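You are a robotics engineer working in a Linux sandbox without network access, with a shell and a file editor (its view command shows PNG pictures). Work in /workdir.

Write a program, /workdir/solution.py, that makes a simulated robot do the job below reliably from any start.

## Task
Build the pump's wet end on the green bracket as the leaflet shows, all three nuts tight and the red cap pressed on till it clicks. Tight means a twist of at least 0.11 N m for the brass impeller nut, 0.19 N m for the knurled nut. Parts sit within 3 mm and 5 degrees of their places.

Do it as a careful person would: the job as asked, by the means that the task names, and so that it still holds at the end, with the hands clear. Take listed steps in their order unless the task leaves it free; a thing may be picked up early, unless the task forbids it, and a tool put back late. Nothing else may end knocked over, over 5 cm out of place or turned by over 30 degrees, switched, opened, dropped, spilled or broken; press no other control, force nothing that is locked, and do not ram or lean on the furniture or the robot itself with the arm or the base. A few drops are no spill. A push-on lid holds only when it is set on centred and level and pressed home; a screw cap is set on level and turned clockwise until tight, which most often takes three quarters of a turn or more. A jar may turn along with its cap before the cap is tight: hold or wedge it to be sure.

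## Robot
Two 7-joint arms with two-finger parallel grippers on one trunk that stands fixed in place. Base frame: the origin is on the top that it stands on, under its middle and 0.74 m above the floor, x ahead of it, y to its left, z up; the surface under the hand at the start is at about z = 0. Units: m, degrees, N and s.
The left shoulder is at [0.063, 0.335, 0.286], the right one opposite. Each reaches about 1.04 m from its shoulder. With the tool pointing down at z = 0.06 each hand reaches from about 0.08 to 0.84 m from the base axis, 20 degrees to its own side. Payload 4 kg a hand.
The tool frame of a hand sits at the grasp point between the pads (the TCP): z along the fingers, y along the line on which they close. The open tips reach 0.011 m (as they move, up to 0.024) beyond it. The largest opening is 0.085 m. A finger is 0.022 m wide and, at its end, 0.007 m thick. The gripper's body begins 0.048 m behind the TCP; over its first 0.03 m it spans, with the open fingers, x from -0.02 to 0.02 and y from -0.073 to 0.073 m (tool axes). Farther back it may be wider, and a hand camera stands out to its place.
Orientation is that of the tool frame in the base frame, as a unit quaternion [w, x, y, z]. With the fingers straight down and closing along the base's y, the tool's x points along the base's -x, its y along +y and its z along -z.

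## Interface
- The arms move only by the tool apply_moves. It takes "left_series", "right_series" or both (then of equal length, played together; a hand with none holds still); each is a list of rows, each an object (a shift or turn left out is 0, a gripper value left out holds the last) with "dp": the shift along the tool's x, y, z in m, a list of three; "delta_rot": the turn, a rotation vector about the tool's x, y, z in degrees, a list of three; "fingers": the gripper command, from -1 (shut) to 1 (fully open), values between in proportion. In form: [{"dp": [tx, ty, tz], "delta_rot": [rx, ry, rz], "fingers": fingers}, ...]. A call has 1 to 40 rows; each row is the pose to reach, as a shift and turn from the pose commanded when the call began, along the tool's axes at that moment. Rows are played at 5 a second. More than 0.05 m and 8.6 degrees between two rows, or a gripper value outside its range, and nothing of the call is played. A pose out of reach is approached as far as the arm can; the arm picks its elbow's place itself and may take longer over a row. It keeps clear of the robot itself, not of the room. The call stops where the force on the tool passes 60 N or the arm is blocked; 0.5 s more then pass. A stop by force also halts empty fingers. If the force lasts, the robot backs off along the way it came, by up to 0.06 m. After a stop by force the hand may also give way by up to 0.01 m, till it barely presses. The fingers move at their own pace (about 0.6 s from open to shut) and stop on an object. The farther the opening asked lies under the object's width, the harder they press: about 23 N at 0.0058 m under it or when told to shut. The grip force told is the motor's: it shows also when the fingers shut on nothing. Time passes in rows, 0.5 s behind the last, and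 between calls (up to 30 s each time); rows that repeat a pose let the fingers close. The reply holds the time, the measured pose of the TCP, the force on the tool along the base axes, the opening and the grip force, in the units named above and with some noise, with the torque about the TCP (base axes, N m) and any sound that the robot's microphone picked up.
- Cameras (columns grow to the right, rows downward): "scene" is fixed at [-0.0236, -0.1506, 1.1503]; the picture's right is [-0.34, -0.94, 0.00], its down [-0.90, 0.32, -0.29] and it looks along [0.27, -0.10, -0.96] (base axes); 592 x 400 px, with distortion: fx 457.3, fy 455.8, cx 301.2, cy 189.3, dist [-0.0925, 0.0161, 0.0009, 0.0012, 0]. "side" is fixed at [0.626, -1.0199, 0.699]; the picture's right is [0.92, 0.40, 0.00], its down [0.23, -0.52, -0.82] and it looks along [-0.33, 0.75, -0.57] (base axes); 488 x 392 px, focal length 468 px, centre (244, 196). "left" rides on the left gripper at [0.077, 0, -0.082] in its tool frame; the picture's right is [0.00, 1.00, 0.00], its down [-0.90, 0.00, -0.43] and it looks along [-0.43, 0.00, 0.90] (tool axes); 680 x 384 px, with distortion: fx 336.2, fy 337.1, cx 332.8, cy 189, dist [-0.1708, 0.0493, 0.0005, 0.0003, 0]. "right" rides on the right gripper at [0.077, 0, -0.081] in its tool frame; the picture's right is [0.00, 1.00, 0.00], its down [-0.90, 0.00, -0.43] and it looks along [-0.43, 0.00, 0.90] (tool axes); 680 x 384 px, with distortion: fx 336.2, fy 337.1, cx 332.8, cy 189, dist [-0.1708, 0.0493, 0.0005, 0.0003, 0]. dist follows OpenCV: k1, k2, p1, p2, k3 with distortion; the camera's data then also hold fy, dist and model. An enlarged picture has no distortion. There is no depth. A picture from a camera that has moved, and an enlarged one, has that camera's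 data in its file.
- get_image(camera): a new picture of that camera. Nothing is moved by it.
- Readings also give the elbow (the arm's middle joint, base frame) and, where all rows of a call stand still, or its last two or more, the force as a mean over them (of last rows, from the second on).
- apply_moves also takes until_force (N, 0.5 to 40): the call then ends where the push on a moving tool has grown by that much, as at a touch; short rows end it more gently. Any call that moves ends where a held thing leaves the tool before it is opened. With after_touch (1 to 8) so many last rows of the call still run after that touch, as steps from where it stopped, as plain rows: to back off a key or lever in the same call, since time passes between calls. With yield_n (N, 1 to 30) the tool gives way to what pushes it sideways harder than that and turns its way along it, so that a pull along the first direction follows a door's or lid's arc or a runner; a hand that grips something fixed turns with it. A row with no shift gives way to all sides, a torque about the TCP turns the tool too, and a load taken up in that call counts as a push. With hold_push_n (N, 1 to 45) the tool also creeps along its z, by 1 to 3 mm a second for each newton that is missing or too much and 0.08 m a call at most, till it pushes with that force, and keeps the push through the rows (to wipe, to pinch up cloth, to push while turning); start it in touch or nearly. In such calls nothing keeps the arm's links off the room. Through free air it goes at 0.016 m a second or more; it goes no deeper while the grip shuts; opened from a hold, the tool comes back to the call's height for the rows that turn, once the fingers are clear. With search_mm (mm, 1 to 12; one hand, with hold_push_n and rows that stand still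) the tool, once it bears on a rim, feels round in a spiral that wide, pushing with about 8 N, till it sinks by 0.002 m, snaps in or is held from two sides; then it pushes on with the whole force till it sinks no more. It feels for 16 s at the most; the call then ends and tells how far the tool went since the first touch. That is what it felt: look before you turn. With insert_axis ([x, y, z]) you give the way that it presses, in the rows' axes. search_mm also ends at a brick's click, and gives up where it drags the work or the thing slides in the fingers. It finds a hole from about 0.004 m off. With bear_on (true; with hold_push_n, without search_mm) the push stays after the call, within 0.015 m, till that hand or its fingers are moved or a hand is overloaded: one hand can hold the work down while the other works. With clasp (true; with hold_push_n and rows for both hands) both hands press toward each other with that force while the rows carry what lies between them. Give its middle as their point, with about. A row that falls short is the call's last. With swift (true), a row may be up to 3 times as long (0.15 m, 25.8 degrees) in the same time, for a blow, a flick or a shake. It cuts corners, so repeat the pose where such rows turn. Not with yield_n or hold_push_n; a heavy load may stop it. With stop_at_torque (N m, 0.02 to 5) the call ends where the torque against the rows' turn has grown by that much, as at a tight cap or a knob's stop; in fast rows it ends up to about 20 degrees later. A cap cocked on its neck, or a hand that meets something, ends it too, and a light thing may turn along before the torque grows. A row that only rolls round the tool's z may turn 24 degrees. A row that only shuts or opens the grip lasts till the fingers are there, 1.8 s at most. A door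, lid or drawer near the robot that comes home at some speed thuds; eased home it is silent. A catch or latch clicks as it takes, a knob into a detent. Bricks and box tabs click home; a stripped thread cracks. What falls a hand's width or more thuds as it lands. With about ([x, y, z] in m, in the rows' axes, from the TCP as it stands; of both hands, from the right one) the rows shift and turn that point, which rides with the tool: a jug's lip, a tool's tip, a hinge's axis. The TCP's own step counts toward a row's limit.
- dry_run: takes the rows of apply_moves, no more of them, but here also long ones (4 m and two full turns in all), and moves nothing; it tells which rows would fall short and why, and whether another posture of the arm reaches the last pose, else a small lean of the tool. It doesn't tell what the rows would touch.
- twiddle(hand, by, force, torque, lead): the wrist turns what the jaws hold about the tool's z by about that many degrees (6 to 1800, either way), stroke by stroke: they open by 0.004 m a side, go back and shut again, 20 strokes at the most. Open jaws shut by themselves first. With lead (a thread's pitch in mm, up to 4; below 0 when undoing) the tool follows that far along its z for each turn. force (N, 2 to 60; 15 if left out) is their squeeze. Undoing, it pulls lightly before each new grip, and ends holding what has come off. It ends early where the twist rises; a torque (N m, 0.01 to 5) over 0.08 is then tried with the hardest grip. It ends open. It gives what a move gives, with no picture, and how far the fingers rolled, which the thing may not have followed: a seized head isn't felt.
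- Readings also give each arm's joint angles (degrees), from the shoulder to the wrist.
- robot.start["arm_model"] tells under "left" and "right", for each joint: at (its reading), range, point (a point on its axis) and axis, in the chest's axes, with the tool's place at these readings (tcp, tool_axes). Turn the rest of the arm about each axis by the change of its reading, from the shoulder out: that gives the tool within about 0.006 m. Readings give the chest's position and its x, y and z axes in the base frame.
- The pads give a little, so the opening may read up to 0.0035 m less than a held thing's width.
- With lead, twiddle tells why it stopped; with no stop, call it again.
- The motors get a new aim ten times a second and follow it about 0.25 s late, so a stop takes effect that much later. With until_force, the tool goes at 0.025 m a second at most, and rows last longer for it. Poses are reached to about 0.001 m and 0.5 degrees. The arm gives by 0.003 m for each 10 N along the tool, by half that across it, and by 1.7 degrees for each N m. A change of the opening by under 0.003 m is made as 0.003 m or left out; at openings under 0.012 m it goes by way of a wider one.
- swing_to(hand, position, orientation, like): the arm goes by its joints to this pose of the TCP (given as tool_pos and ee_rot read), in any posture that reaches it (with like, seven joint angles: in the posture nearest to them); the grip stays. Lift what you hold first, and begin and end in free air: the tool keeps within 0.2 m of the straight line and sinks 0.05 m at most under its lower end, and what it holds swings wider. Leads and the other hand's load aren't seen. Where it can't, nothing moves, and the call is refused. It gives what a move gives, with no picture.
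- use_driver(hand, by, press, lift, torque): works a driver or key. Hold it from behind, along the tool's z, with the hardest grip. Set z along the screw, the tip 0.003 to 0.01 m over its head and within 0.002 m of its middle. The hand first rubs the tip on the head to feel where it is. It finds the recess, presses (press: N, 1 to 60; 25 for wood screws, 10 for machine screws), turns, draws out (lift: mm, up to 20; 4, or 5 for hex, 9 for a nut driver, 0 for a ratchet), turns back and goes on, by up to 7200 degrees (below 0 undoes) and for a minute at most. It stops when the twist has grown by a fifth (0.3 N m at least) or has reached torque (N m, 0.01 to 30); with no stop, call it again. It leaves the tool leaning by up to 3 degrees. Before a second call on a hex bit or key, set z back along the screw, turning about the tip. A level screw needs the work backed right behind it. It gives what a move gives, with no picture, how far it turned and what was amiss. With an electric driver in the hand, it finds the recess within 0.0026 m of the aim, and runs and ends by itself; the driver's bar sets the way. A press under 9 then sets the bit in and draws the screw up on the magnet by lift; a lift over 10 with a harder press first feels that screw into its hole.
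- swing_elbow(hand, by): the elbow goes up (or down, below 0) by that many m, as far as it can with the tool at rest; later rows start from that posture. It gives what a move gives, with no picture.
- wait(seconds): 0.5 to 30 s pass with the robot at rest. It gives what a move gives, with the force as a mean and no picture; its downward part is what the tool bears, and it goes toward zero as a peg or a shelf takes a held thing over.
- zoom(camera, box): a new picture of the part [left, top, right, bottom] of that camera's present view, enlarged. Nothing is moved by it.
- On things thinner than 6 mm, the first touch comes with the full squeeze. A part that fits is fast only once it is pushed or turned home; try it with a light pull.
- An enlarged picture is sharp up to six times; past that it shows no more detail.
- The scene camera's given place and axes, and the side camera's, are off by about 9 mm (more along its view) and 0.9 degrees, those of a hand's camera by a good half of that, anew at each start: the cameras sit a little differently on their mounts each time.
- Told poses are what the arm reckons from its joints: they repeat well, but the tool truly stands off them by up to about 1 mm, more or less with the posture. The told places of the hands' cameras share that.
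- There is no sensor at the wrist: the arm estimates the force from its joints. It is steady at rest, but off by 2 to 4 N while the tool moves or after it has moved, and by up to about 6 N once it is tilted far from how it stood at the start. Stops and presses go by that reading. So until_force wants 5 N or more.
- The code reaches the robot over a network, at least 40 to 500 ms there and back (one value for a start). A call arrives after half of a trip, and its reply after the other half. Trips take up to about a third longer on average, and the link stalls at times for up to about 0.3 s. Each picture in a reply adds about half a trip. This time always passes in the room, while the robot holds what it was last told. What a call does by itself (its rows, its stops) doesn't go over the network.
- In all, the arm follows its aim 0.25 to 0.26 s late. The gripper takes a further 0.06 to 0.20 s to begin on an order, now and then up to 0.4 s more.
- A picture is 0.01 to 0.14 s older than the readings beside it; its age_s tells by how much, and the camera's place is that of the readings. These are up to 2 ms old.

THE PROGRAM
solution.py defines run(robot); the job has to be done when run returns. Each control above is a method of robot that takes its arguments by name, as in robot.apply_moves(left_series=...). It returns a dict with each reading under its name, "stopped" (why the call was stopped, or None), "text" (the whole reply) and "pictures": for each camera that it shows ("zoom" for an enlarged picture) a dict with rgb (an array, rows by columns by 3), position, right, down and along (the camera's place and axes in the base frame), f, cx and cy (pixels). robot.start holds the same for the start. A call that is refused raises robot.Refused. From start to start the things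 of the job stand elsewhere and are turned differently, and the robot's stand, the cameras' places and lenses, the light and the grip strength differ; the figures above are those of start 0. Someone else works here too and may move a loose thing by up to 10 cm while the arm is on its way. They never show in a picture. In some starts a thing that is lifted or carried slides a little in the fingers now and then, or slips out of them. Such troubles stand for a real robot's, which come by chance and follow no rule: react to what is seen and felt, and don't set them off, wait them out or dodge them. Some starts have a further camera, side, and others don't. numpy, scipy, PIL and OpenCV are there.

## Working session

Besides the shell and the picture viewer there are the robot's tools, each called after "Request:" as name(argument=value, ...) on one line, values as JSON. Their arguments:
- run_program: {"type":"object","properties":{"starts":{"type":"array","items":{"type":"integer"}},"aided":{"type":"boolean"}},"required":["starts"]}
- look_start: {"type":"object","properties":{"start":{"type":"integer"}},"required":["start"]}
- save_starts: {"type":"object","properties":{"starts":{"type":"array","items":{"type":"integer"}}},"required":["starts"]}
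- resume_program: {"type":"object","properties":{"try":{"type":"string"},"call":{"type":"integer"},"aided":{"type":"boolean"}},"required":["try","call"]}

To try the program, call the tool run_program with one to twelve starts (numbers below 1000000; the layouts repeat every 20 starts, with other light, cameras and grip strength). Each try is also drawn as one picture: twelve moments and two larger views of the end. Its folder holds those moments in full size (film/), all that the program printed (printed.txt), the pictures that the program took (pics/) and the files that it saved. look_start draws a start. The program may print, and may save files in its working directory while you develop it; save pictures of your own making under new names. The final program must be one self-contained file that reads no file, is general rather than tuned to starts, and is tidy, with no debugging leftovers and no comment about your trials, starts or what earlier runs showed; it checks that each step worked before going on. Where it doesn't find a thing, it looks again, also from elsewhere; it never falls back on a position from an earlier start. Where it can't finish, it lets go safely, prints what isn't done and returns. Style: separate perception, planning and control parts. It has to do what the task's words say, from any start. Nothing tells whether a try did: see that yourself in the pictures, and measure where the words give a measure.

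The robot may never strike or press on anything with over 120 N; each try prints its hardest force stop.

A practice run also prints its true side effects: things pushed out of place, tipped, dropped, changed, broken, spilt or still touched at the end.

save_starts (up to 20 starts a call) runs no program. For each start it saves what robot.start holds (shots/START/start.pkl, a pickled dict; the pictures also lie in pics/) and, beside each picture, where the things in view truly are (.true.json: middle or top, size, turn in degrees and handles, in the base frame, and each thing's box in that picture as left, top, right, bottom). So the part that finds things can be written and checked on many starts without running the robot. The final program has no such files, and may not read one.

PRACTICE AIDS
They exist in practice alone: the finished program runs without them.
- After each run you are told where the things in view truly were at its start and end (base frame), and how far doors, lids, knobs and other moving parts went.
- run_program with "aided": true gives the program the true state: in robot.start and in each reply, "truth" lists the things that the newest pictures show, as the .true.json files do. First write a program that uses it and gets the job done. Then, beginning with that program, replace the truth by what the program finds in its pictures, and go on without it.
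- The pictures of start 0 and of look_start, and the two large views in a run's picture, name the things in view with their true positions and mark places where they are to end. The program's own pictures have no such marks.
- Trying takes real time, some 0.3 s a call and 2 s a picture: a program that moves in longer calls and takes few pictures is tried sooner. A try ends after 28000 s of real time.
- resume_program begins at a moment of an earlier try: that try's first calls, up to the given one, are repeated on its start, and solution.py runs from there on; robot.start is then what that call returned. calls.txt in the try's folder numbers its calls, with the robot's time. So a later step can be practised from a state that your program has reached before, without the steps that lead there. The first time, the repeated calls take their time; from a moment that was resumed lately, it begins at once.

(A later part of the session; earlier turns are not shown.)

View /workdir/tmp/a.png

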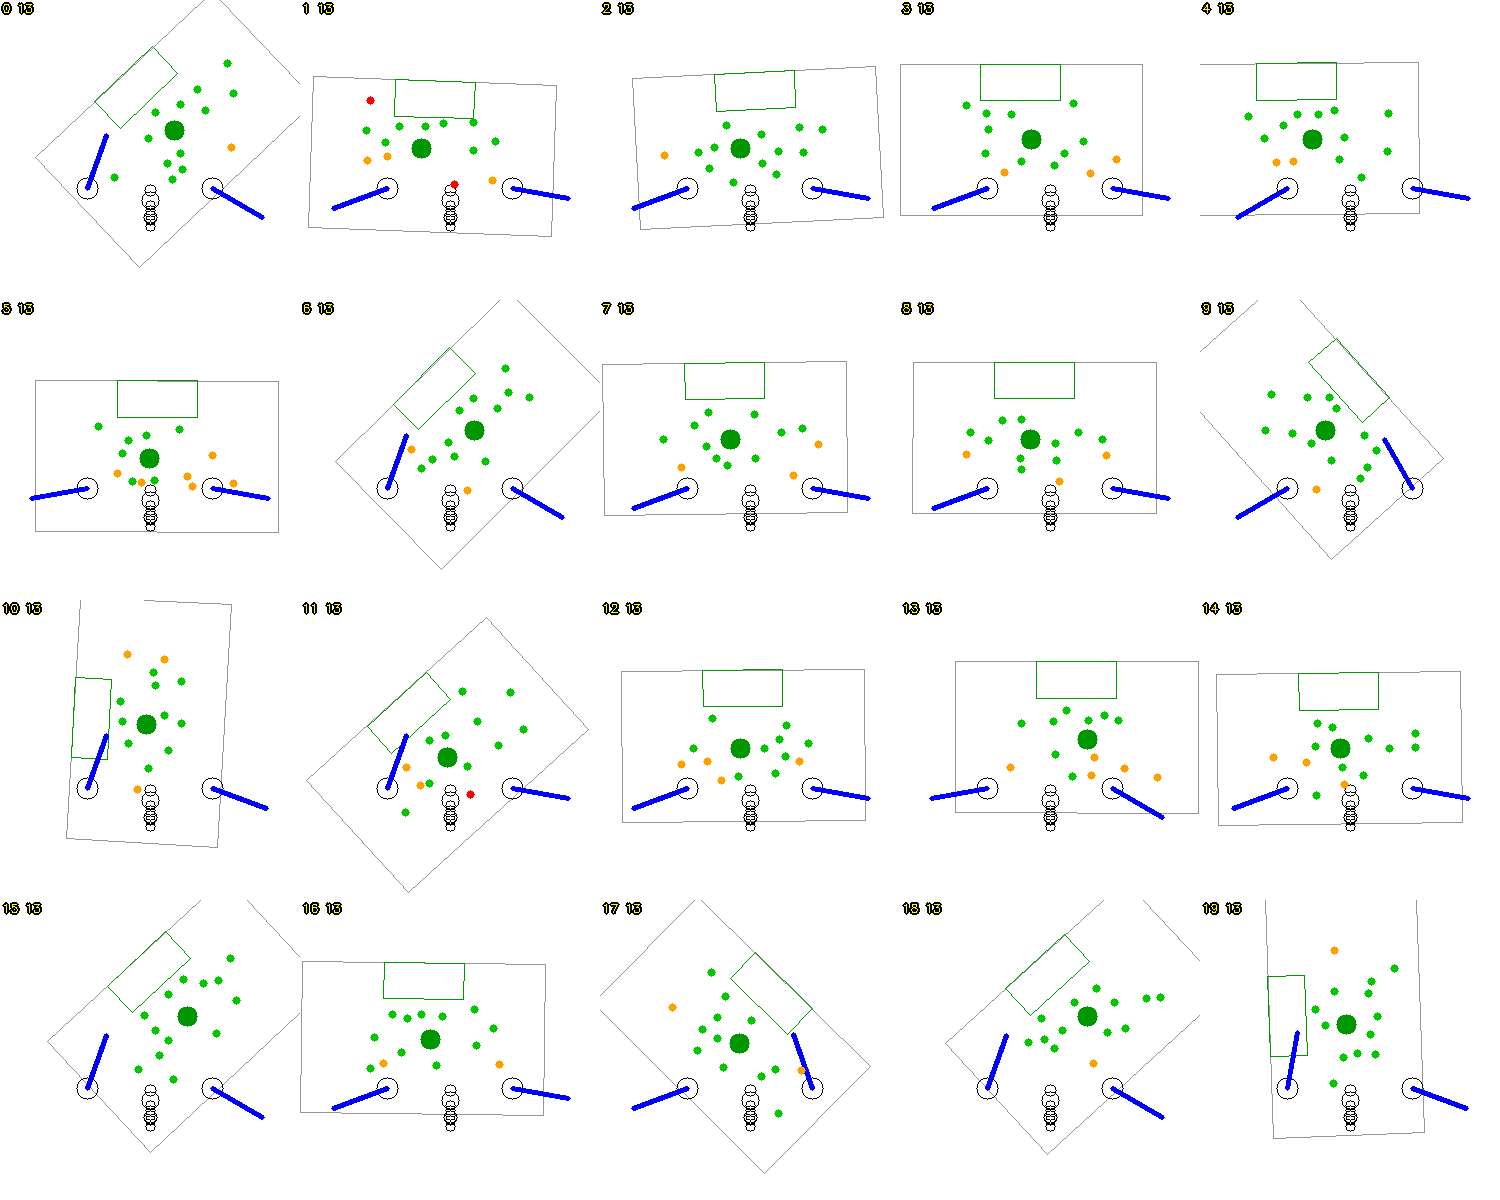

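```bash
cd /workdir && wc -l src/*.py && cat src/a_*.py src/b_*.py
```

```text
   206 src/a_geometry.py
   254 src/b_catalogue.py
   198 src/c_vision.py
   271 src/d_finding.py
   401 src/e_planning.py
   212 src/f_hands.py
   241 src/g_crew.py
   400 src/h_job.py
  2183 total
"""Builds the pump's wet end on the green bracket, in the order that the leaflet gives.

The file has five parts: geometry, the catalogue of parts, perception, planning and control.
Lengths are in metres and angles in degrees, unless a name or a comment says otherwise.
"""
from contextlib import suppress
from dataclasses import dataclass, replace
from functools import lru_cache, partial
from itertools import combinations, islice, product

import cv2
import numpy as np
from scipy.optimize import least_squares
from scipy.spatial.distance import cdist
from scipy.spatial.transform import Rotation

MM = 0.001
UP = np.array([0.0, 0.0, 1.0])
SIDES = ("left", "right")


# ======================================================================================
# Geometry
# ======================================================================================

def wrap(angle, period=360.0):
    """The equivalent angle that is nearest to zero."""
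    return (angle + period / 2) % period - period / 2


def heading(vector):
    return float(np.degrees(np.arctan2(vector[1], vector[0])))


def direction(angle):
    return np.array([np.cos(np.radians(angle)), np.sin(np.radians(angle)), 0.0])


def turn(rotvec):
    """The matrix of a rotation vector in degrees."""
    return cv2.Rodrigues(np.radians(np.asarray(rotvec, float)))[0]


def rotvec_of(matrix):
    return Rotation.from_matrix(matrix).as_rotvec(degrees=True)


def nearest_rotation(matrix):
    u, _, vt = np.linalg.svd(np.asarray(matrix, float))
    return u @ vt


def length(vector):
    return float(np.linalg.norm(vector))


class Pose:
    """A frame: its origin p and its axes, the columns of R."""

    def __init__(self, p=(0.0, 0.0, 0.0), R=np.eye(3)):
        self.p, self.R = np.array(p, float), np.array(R, float)

    @staticmethod
    def upright(p, yaw=0.0):
        return Pose(p, turn(UP * yaw))

    @staticmethod
    def tool(p, yaw, lean=0.0):
        """A tool that points down, its camera behind it as seen along yaw, leaning about its closing line."""
        return Pose(p, turn(UP * yaw) @ turn([0, 180 + lean, 0]))

    def __matmul__(self, other):
        return Pose(self.p + self.R @ other.p, self.R @ other.R)

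    def inverse(self):
        return Pose(-self.R.T @ self.p, self.R.T)

    def out(self, points):
        """Points of this frame, given in its parent."""
        return np.asarray(points, float) @ self.R.T + self.p

    def into(self, points):
        """Points of the parent, given in this frame."""
        return (np.asarray(points, float) - self.p) @ self.R

    def shifted(self, by):
        return Pose(self.p + by, self.R)

    def at_height(self, z):
        return Pose([self.p[0], self.p[1], z], self.R)

    def nudged(self, step):
        """Moved by three shifts (mm) and three turns (degrees) along its own axes."""
        return self @ Pose(np.asarray(step[:3]) * MM, turn(step[3:6]))

    @property
    def yaw(self):
        return heading(self.R[:, 1]) - 90.0

    @property
    def tilt(self):
        return float(np.degrees(np.arccos(np.clip(self.R[2, 2], -1, 1))))


def box_points(low, high, spacing=np.inf):
    """A grid of points that fills a box; only its corners if no spacing is given."""
    axes = [np.linspace(a, b, max(2, int(np.ceil(abs(b - a) / spacing)) + 1)) for a, b in zip(low, high)]
    return np.stack(np.meshgrid(*axes), -1).reshape(-1, 3)


def ring_points(radius, height, count=24):
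    return np.array([direction(360 * i / count) * radius + UP * height for i in range(count)])


class Shape:
    """The edges that a thing shows to a camera and the upright tubes that make its body (given in mm)."""

    def __init__(self):
        self.points, self.tangents = np.zeros((0, 3)), np.zeros((0, 3))
        self.flanks, self.tubes = [], []

    def _add(self, points, tangents):
        self.points = np.vstack([self.points, points * MM])
        self.tangents = np.vstack([self.tangents, tangents])
        return self

    def arc(self, r, z, start, end, at=(0, 0)):
        count = int(np.clip(r * 4, 24, 72) * (end - start) / 360)
        a = np.radians(start + (np.arange(count) + 0.5) * (end - start) / count)
        return self._add(np.c_[at[0] + r * np.cos(a), at[1] + r * np.sin(a), np.full(count, z)],
                         np.c_[-np.sin(a), np.cos(a), np.zeros(count)])

    def circle(self, r, z, at=(0, 0)):
        return self.arc(r, z, 0, 360, at)

    def line(self, a, b, count):
        a, b = np.array(a, float), np.array(b, float)
        share = (np.arange(count)[:, None] + 1) / (count + 1)
        return self._add(a + share * (b - a), np.tile((b - a) / length(b - a), (count, 1)))

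    def hexagon(self, across_flats, z, count=6):
        """A regular hexagon with a corner on the x axis."""
        corners = [direction(60 * i) * across_flats / np.sqrt(3) + UP * z for i in range(7)]
        for a, b in zip(corners, corners[1:]):
            self.line(a, b, count)
        return self

    def flank(self, r, z0, z1, count, at=(0, 0)):
        """The two outlines of an upright cylinder."""
        self.flanks.append((np.array(at) * MM, r * MM, np.linspace(z0, z1, count) * MM))
        return self

    def drum(self, r, z0, z1):
        return self.circle(r, z0).circle(r, z1).flank(r, z0 + 1, z1 - 1, int(z1 - z0))

    def tube(self, inner, outer, z0, z1, at=(0, 0)):
        self.tubes.append(np.array([*at, inner, outer, z0, z1]) * MM)
        return self

    def among(self, others):
        """The same edges, hidden also by other shapes, each given with its upright pose in this one's frame."""
        shape = Shape()
        shape.points, shape.tangents, shape.flanks = self.points, self.tangents, self.flanks
        shape.tubes = self.tubes + [np.r_[pose.out([*tube[:2], 0])[:2], tube[2:4], tube[4:] + pose.p[2]]
                                    for other, pose in others for tube in other.tubes]
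        return shape

    def hides(self, points, eye, margin=0.3 * MM):
        """Whether the body stands between each point and the eye."""
        ray = eye - points
        rise = np.where(np.abs(ray[:, 2]) < 1e-9, 1e-9, ray[:, 2])
        flat = ray[:, :2]
        hidden = np.zeros(len(points), bool)
        for x, y, inner, outer, z0, z1 in self.tubes:
            span = np.clip([(z0 + margin - points[:, 2]) / rise, (z1 - margin - points[:, 2]) / rise], 0, 1)
            first, last = span.min(0), span.max(0)
            start = points[:, :2] - [x, y]
            closest = np.clip(-(start * flat).sum(1) / ((flat ** 2).sum(1) + 1e-12), first, last)
            near, at_first, at_last = (np.linalg.norm(start + flat * t[:, None], axis=1) for t in (closest, first, last))
            in_wall = np.maximum(at_first, at_last) > inner + margin if inner else True
            hidden |= (last > first) & (near < outer - margin) & in_wall
        return hidden

    def edges_seen_from(self, eye):
        points, tangents = [self.points], [self.tangents]
        for at, r, heights in self.flanks:
            toward = eye[:2] - at
            spread = np.degrees(np.arccos(min(1.0, r / max(length(toward), 1e-9))))
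            for angle in (heading(toward) - spread, heading(toward) + spread):
                points.append(np.r_[at, 0] + direction(angle) * r + heights[:, None] * UP)
                tangents.append(np.tile(UP, (len(heights), 1)))
        points, tangents = np.vstack(points), np.vstack(tangents)
        seen = ~self.hides(points, eye)
        return points[seen], tangents[seen]


class TippedShape:
    """A shape that lies in an attitude of its own within an upright frame; an upright tube round it stands for its body."""

    def __init__(self, shape, attitude, radius, height):
        self.shape, self.attitude, self.points = shape, attitude, attitude.out(shape.points)
        self.tubes = [np.array([0, 0, 0, radius, 0, height])]

    def edges_seen_from(self, eye):
        points, tangents = self.shape.edges_seen_from(self.attitude.into(eye))
        return self.attitude.out(points), tangents @ self.attitude.R.T
# ======================================================================================
# Catalogue: the parts, the bracket and the gripper
# ======================================================================================

@dataclass(frozen=True, eq=False)
class Kind:
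    """A kind of part. Its frame stands under its middle, at its foot."""
    name: str
    shape: Shape
    rings: tuple         # (radius, height) of the circles that give it away from afar
    face: tuple          # (radius, height) of a ring on its top that shows its colour
    colour: str
    radius: float
    height: float
    grip_width: float
    grip_level: float    # how far above its foot the finger tips end
    period: float = 0.0  # the turn after which it fits again; 0 if it is round
    mark: Shape = None   # edges that tell it from what looks like it
    mark_worth: float = 0.25  # how much it adds to the score if the mark shows
    dark_foot: bool = False  # whether it stands on a ring of black rubber
    faint: bool = False  # whether it may hardly stand out from the bench
    flats: bool = False  # whether it is taken across the flats of a hexagon
    lean: float = 0.0    # how far a hand has to lean to bring it down past the tip of the shaft
    attitude: Pose = Pose()  # the pose of the part itself in this frame
    waist: float = 0.0   # the point of the part's own axis under which this frame stands

    @property
    def part(self):
        """The kind that it is when it stands upright."""
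        return self

    @property
    def lies(self):
        """Whether it lies on its side."""
        return 45 < self.attitude.tilt < 170

    @property
    def pillars(self):
        """Its body as upright cylinders: x, y, radius and top."""
        return [(x, y, outer, top) for x, y, _, outer, _, top in self.shape.tubes]

    @property
    def hull(self):
        """Points all round its body."""
        return np.vstack([ring_points(outer, z, 12) + [x, y, 0] for x, y, _, outer, *ends in self.shape.tubes for z in ends])


@dataclass(frozen=True, eq=False)
class TippedKind(Kind):
    """A part that has fallen over. Unless it is upside down, its top points along the frame's x."""
    part: Kind = None


def tipped(kind, tilts, waist, width, edges, mark=None, spin=0.0):
    """The part at rest at each of the tilts, showing these edges. It is taken at a waist of this width (both in mm)."""
    for tilt in tilts:
        R = turn([0, tilt, 0]) @ turn(UP * spin)
        hull = (kind.hull - UP * waist * MM) @ R.T
        raised, radius, height = -hull[:, 2].min(), np.linalg.norm(hull[:, :2], axis=1).max(), np.ptp(hull[:, 2])
        attitude = Pose(UP * raised - R[:, 2] * waist * MM, R)
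        shape, its_mark = (part and TippedShape(part.among([(kind.shape, Pose())]), attitude, radius, height) for part in (edges, mark))
        lies = tilt < 180
        yield TippedKind(kind.name, shape, (), (), kind.colour, radius, height, width * MM, max(1.5 * MM, raised - 9 * MM),
                         period=360 * lies, mark=its_mark, mark_worth=0.06 if lies else 0.35,
                         faint=lies and kind in (CHAMBER, *NUTS), attitude=attitude, waist=waist * MM, part=kind)


def metres(*values):
    return tuple(np.array(values) * MM)


STUD_TOP = 130 * MM
SHAFT_TOP = 136 * MM
INLET_TOP = 156 * MM


def cover_shape():
    shape = Shape().circle(12.7, 54).circle(17, 53.4).circle(30, 13.5).tube(12.7, 17, 0, 54).tube(12.7, 30, 0, 13.5)
    for sign in (1, -1):
        ear = (52 * sign, 0)
        shape.circle(3.7, 16, ear).arc(11, 15.5, 90 - 90 * sign - 115, 90 - 90 * sign + 115, ear)
        shape.tube(3.7, 11, 6, 15.5, ear).tube(0, 9, 6, 14.5, (37 * sign, 0))
        for y in (9, -9):
            shape.line((30 * sign, y, 14.5), (45 * sign, y, 14.5), 6)
    return shape.flank(17, 20, 50, 6)


def brass_nut_shape():
    shape = Shape().hexagon(16, 12).hexagon(16, 0).circle(7.4, 14).tube(0, 8, 0, 12).tube(0, 7.4, 12, 14)
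    for i in range(6):
        corner = direction(60 * i) * 16 / np.sqrt(3)
        shape.line(corner, corner + UP * 12, 4)
    return shape


def brass_nut_flank():
    """The nut as it lies on a flat: the edges of its upper half, and its dome."""
    shape = Shape().circle(4, 0).tube(0, 8.6, 0, 12).arc(7, 14.3, 60, 240)
    corners = [direction(angle) * 16 / np.sqrt(3) for angle in (60, 120, 180, 240)]
    for a, b in zip(corners, corners[1:]):
        shape.line(a, b, 7).line(a + UP * 12, b + UP * 12, 7)
    for corner in corners:
        shape.line(corner, corner + UP * 12, 9)
    for side in (direction(60), direction(240)):
        shape.line(side * 7.6 + UP * 12, side * 7 + UP * 14.3, 3).line(side * 7 + UP * 14.3, side * 3.5 + UP * 16.5, 5)
    return shape.line(direction(60) * 3.5 + UP * 16.5, direction(240) * 3.5 + UP * 16.5, 5)


def knurled_nut_shape():
    """The flat lands of its 24 teeth, on the top face, under the chamfer and at the lower end."""
    shape = Shape().tube(0, 11.6, 5, 17).tube(0, 12.3, 5, 16).tube(0, 7.8, 0, 5)
    for r, z in ((11.6, 17), (12.45, 16), (12.45, 5)):
        for tooth in range(0, 360, 15):
            shape.line(direction(tooth - 3.75) * r + UP * z, direction(tooth + 3.75) * r + UP * z, 2)
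    return shape


def knurled_nut_flank():
    """The nut from its side, where the grooves between its teeth show best."""
    shape = Shape().drum(12.3, 5.5, 16.5).drum(7.9, 0, 5).circle(3.3, 0)
    for tooth in range(0, 360, 12):
        shape.line(direction(tooth) * 12.3 + UP * 5, direction(tooth) * 12.3 + UP * 17, 7)
    return shape


def bracket_shape():
    """The bracket on its plate. Its x axis runs through the studs, and the brass outlet points along its -y."""
    shape = Shape().circle(39.3, 33.8).circle(46.3, 12.4).circle(23, 36).circle(3, 136).circle(4, 134.3)
    shape.tube(0, 39.3, 12, 33.8).tube(0, 46.3, 9, 12.4).tube(0, 5.5, 34, 124).tube(0, 4, 124, 134.3)
    corners = [(89.3, 59.3, 9.4), (-89.3, 59.3, 9.4), (-89.3, -59.3, 9.4), (89.3, -59.3, 9.4)]
    for a, b in zip(corners, corners[1:] + corners[:1]):
        shape.line(a, b, 30)
    for stud in ((52, 0), (-52, 0)):
        shape.flank(3, 45, 126, 16, stud).circle(1.9, 130, stud).tube(0, 3, 30, 129, stud).tube(0, 12, 20, 32, stud)
    return shape.flank(4, 126, 134, 5).tube(0, 13, 10, 34, (0, -48))


BRACKET = Kind("bracket", bracket_shape(), metres((39.3, 33.8), (24, 35)), metres(32, 34), "green", 108 * MM, SHAFT_TOP,
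               0, 0, 360)
CERAMIC = Kind("ceramic seal ring",
               Shape().circle(6.5, 8.9).circle(13, 8.7).circle(13, 5).circle(13.1, 0).tube(6.4, 13, 0, 8.9),
               metres((6.5, 8.9), (13, 8.7)), metres(9.8, 9), "plain", 13 * MM, 9 * MM, 26 * MM, 1.5 * MM,
               mark=Shape().circle(6.5, 8.9), dark_foot=True)
SPRING = Kind("spring seal",
              Shape().circle(6.3, 16.5).circle(12, 16.4).circle(11.9, 0).tube(6.3, 11.9, 0, 16.5),
              metres((6.3, 16.5), (12, 16.4)), metres(9.3, 16.5), "plain", 12 * MM, 16.5 * MM, 24 * MM, 2 * MM,
              mark=Shape().circle(6.3, 16.5), dark_foot=True)
CHAMBER = Kind("seal chamber",
               Shape().circle(22.6, 26.8).circle(30, 23.7).circle(30, 0).circle(26, 24).flank(30, 3, 21, 5)
               .tube(26, 30, 0, 23.7).tube(22.6, 25.5, 17.5, 26.8),
               metres((22.6, 26.8), (30, 23.7)), metres(28, 24), "plain", 30 * MM, 27 * MM, 60 * MM, 7 * MM, lean=20)
IMPELLER = Kind("impeller",
                Shape().circle(9.5, 21.7).circle(21.9, 2).hexagon(10.6, 22).tube(5.3, 9.5, 0, 22).tube(5.3, 21.9, 0, 2),
                metres((9.5, 21.7), (21.9, 2)), metres(7.8, 22), "plain", 22 * MM, 22 * MM, 18 * MM, 11.5 * MM, 60,
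                mark=Shape().circle(9.5, 21.7).flank(9.5, 12, 20, 8), flats=True)
DIFFUSER = Kind("diffuser ring",
                Shape().circle(22.6, 24.7).circle(30, 21.9).circle(30, 0).circle(26, 22).circle(11.7, 15.9)
                .flank(30, 3, 19, 5).tube(26, 30, 0, 21.9).tube(22.6, 25.5, 12.5, 24.7),
                metres((30, 21.9), (11.7, 15.9)), metres(28, 22), "plain", 30 * MM, 25 * MM, 60 * MM, 14 * MM,
                mark=Shape().circle(11.7, 15.9).tube(22.6, 25, 0, 24.7))
BRASS_NUT = Kind("brass nut", brass_nut_shape(),
                 metres((7.4, 14), (8.6, 10)), metres(4.5, 15.5), "brass", 9.2 * MM, 16.5 * MM, 16 * MM, 2 * MM, 60,
                 flats=True)
COVER = Kind("inlet cover", cover_shape(),
             metres((12.7, 54), (30, 13.5)), metres(15, 54), "green", 63 * MM, 54 * MM, 34 * MM, 30 * MM, 180)
KNURLED_NUT = Kind("knurled nut", knurled_nut_shape(),
                   metres((11.8, 16.5), (12.2, 5)), metres(7, 17), "plain", 12.5 * MM, 17 * MM, 24.8 * MM, 4.5 * MM, 15,
                   faint=True)
CAP = Kind("red cap",
           Shape().circle(20.2, 14.3).circle(20.3, 0).flank(20.3, 2, 12, 4).tube(0, 20.2, 0, 14.3),
           metres((20.2, 14.3),), metres(12, 15), "red", 20.5 * MM, 15 * MM, 40.5 * MM, 3 * MM)

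PARTS = (CERAMIC, SPRING, CHAMBER, IMPELLER, DIFFUSER, BRASS_NUT, COVER, KNURLED_NUT, CAP)
NUTS = (BRASS_NUT, KNURLED_NUT)
CASINGS = (CHAMBER, DIFFUSER, COVER)  # these are not guided by the shaft, but drop over a low spigot
TIPPED = (*tipped(CERAMIC, (92, 180), 4.5, 26, Shape().drum(13, 0, 8.7).circle(13, 5).circle(6.5, 8.9).circle(6.6, 0)),
          *tipped(SPRING, (90, 180), 8, 24, Shape().drum(11.9, 0, 16.4).circle(11.9, 4).circle(6.3, 16.5).circle(6.3, 0)),
          *tipped(CHAMBER, (90, 180), 12, 60, Shape().drum(30, 0, 23.7).circle(25, 26.8).circle(26, 0).circle(22.6, 17.5)),
          *tipped(DIFFUSER, (90,), 11, 60, Shape().drum(30, 0, 21.9).circle(25, 24.7).circle(26, 0)),
          *tipped(DIFFUSER, (180,), 11, 60, Shape().drum(30, 0, 21.9).circle(26, 0).circle(12.9, 12.5), Shape().circle(12.9, 12.5)),
          *tipped(IMPELLER, (90, 133, 180), 2, 44, Shape().circle(21.9, 0).circle(5.7, 0).circle(9.5, 21.7).flank(9.5, 10, 21, 10)),
          *tipped(BRASS_NUT, (90,), 6, 18, brass_nut_flank(), spin=30),
          *tipped(COVER, (108,), 40, 34, cover_shape().circle(30, 0).circle(25.5, 0), spin=90),
          *tipped(KNURLED_NUT, (90,), 10.5, 24.8, knurled_nut_flank(), Shape().drum(7.9, 0, 5)),
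          *tipped(KNURLED_NUT, (180,), 10.5, 24.8, Shape().circle(12, 5).circle(7.8, 0).circle(3.3, 0), Shape().circle(7.8, 0).circle(3.3, 0)),
          *tipped(CAP, (90, 180), 7.5, 40.5, Shape().drum(20.3, 0, 14.5).circle(17.4, 0), Shape().circle(17.4, 0)))


@dataclass(frozen=True, eq=False)
class Step:
    """A step of the leaflet: a part, and its seat in the bracket's frame."""
    kind: Kind
    seat: Pose
    entry: float = SHAFT_TOP  # the height of the tip that the part goes over
    pitch: float = 0.0        # of a nut's thread, in mm
    torque: float = 0.0       # the twist from which a nut counts as tight, in N m


def seat_at(x, z, yaw=0.0):
    return Pose.upright([x * MM, 0, z * MM], yaw)


STEPS = (Step(CERAMIC, seat_at(0, 34)),
         Step(SPRING, seat_at(0, 43)),
         Step(CHAMBER, seat_at(0, 34)),
         Step(IMPELLER, seat_at(0, 59.5, 30)),
         Step(DIFFUSER, seat_at(0, 58)),
         Step(IMPELLER, seat_at(0, 81.5, 30)),
         Step(DIFFUSER, seat_at(0, 80)),
         Step(IMPELLER, seat_at(0, 103.5, 30)),
         Step(BRASS_NUT, seat_at(0, 125), pitch=1.25, torque=0.11),
         Step(COVER, seat_at(0, 102)),
         Step(KNURLED_NUT, seat_at(52, 118), STUD_TOP, pitch=1.0, torque=0.19),
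         Step(KNURLED_NUT, seat_at(-52, 118), STUD_TOP, pitch=1.0, torque=0.19),
         Step(CAP, seat_at(0, 144), INLET_TOP))
COVER_NUTS = [step for step in STEPS if step.kind is KNURLED_NUT]

# The leaflet's frame stands under its middle, with x along its foot and y toward its back.
LEAFLET_SIZE = np.array([0.42, 0.193, 0.265])
LEAFLET_FOOT = np.array([0, -LEAFLET_SIZE[1] / 2, 0])
LEAFLET_RISE = np.array([0, 0.153, LEAFLET_SIZE[2]])  # from its foot to its top edge
# The wall with its sign rises right behind the leaflet, and cartons may line the wall on both sides, from this corner on.
CARTON_CORNER = np.array([0.37, -0.09, 0.125])
PLATE_SIZE = np.array([0.18, 0.12, 0.012])

# The robot's own foot, the plate over it and its slanting post, as upright cylinders: x, y, radius and top.
ROBOT_STAND = ((0, 0, 0.052, 0.11), (0.048, 0, 0.032, 0.11), (-0.09, 0, 0.04, 0.11),
               *((0.02 - 0.27 * top, 0, 0.028, top) for top in (0.18, 0.28, 0.38, 0.48, 0.6)))
FINGER_WIDTH = 22 * MM
WIDEST = 85 * MM
PALM_BEHIND_TCP = 48 * MM
HAND_BOXES = (((-0.02, -0.073, -0.078), (0.02, 0.073, -PALM_BEHIND_TCP)),  # the gripper's knuckles
              ((-0.038, -0.045, -0.15), (0.038, 0.045, -0.078)),           # its body
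              ((0.038, -0.03, -0.125), (0.115, 0.03, -0.065)),             # the camera
              ((0.038, -0.055, -0.2), (0.1, 0.055, -0.125)),               # the housing over it
              ((-0.04, -0.04, -0.35), (0.04, 0.04, -0.15)))                # the wrist


def tip_reach(opening):
    """How far the finger tips stand beyond the TCP; they swing back as they open."""
    return float(np.interp(opening, metres(0, 12, 26, 42, 60, 72, 85), metres(24.2, 24.2, 23.7, 22.2, 18.9, 15.7, 11.2)))


def finger_boxes(opening):
    """The pads and their links, as boxes (low corner, high corner) in the tool frame."""
    tip, half, boxes = tip_reach(opening), opening / 2, []
    for x, y0, y1, z0, z1 in ((FINGER_WIDTH / 2, half, half + 8 * MM, tip - 38 * MM, tip),
                              (8 * MM, half + 8 * MM, half + 14 * MM, tip - 38 * MM, tip - 6 * MM),
                              (14 * MM, half, half + 22 * MM, tip - 52 * MM, tip - 32 * MM),
                              (19 * MM, half, max(half + 30 * MM, 62 * MM), -PALM_BEHIND_TCP, tip - 44 * MM)):
        boxes += [((-x, sign * y0, z0), (x, sign * y1, z1)) for sign in (1, -1)]
    return boxes
```

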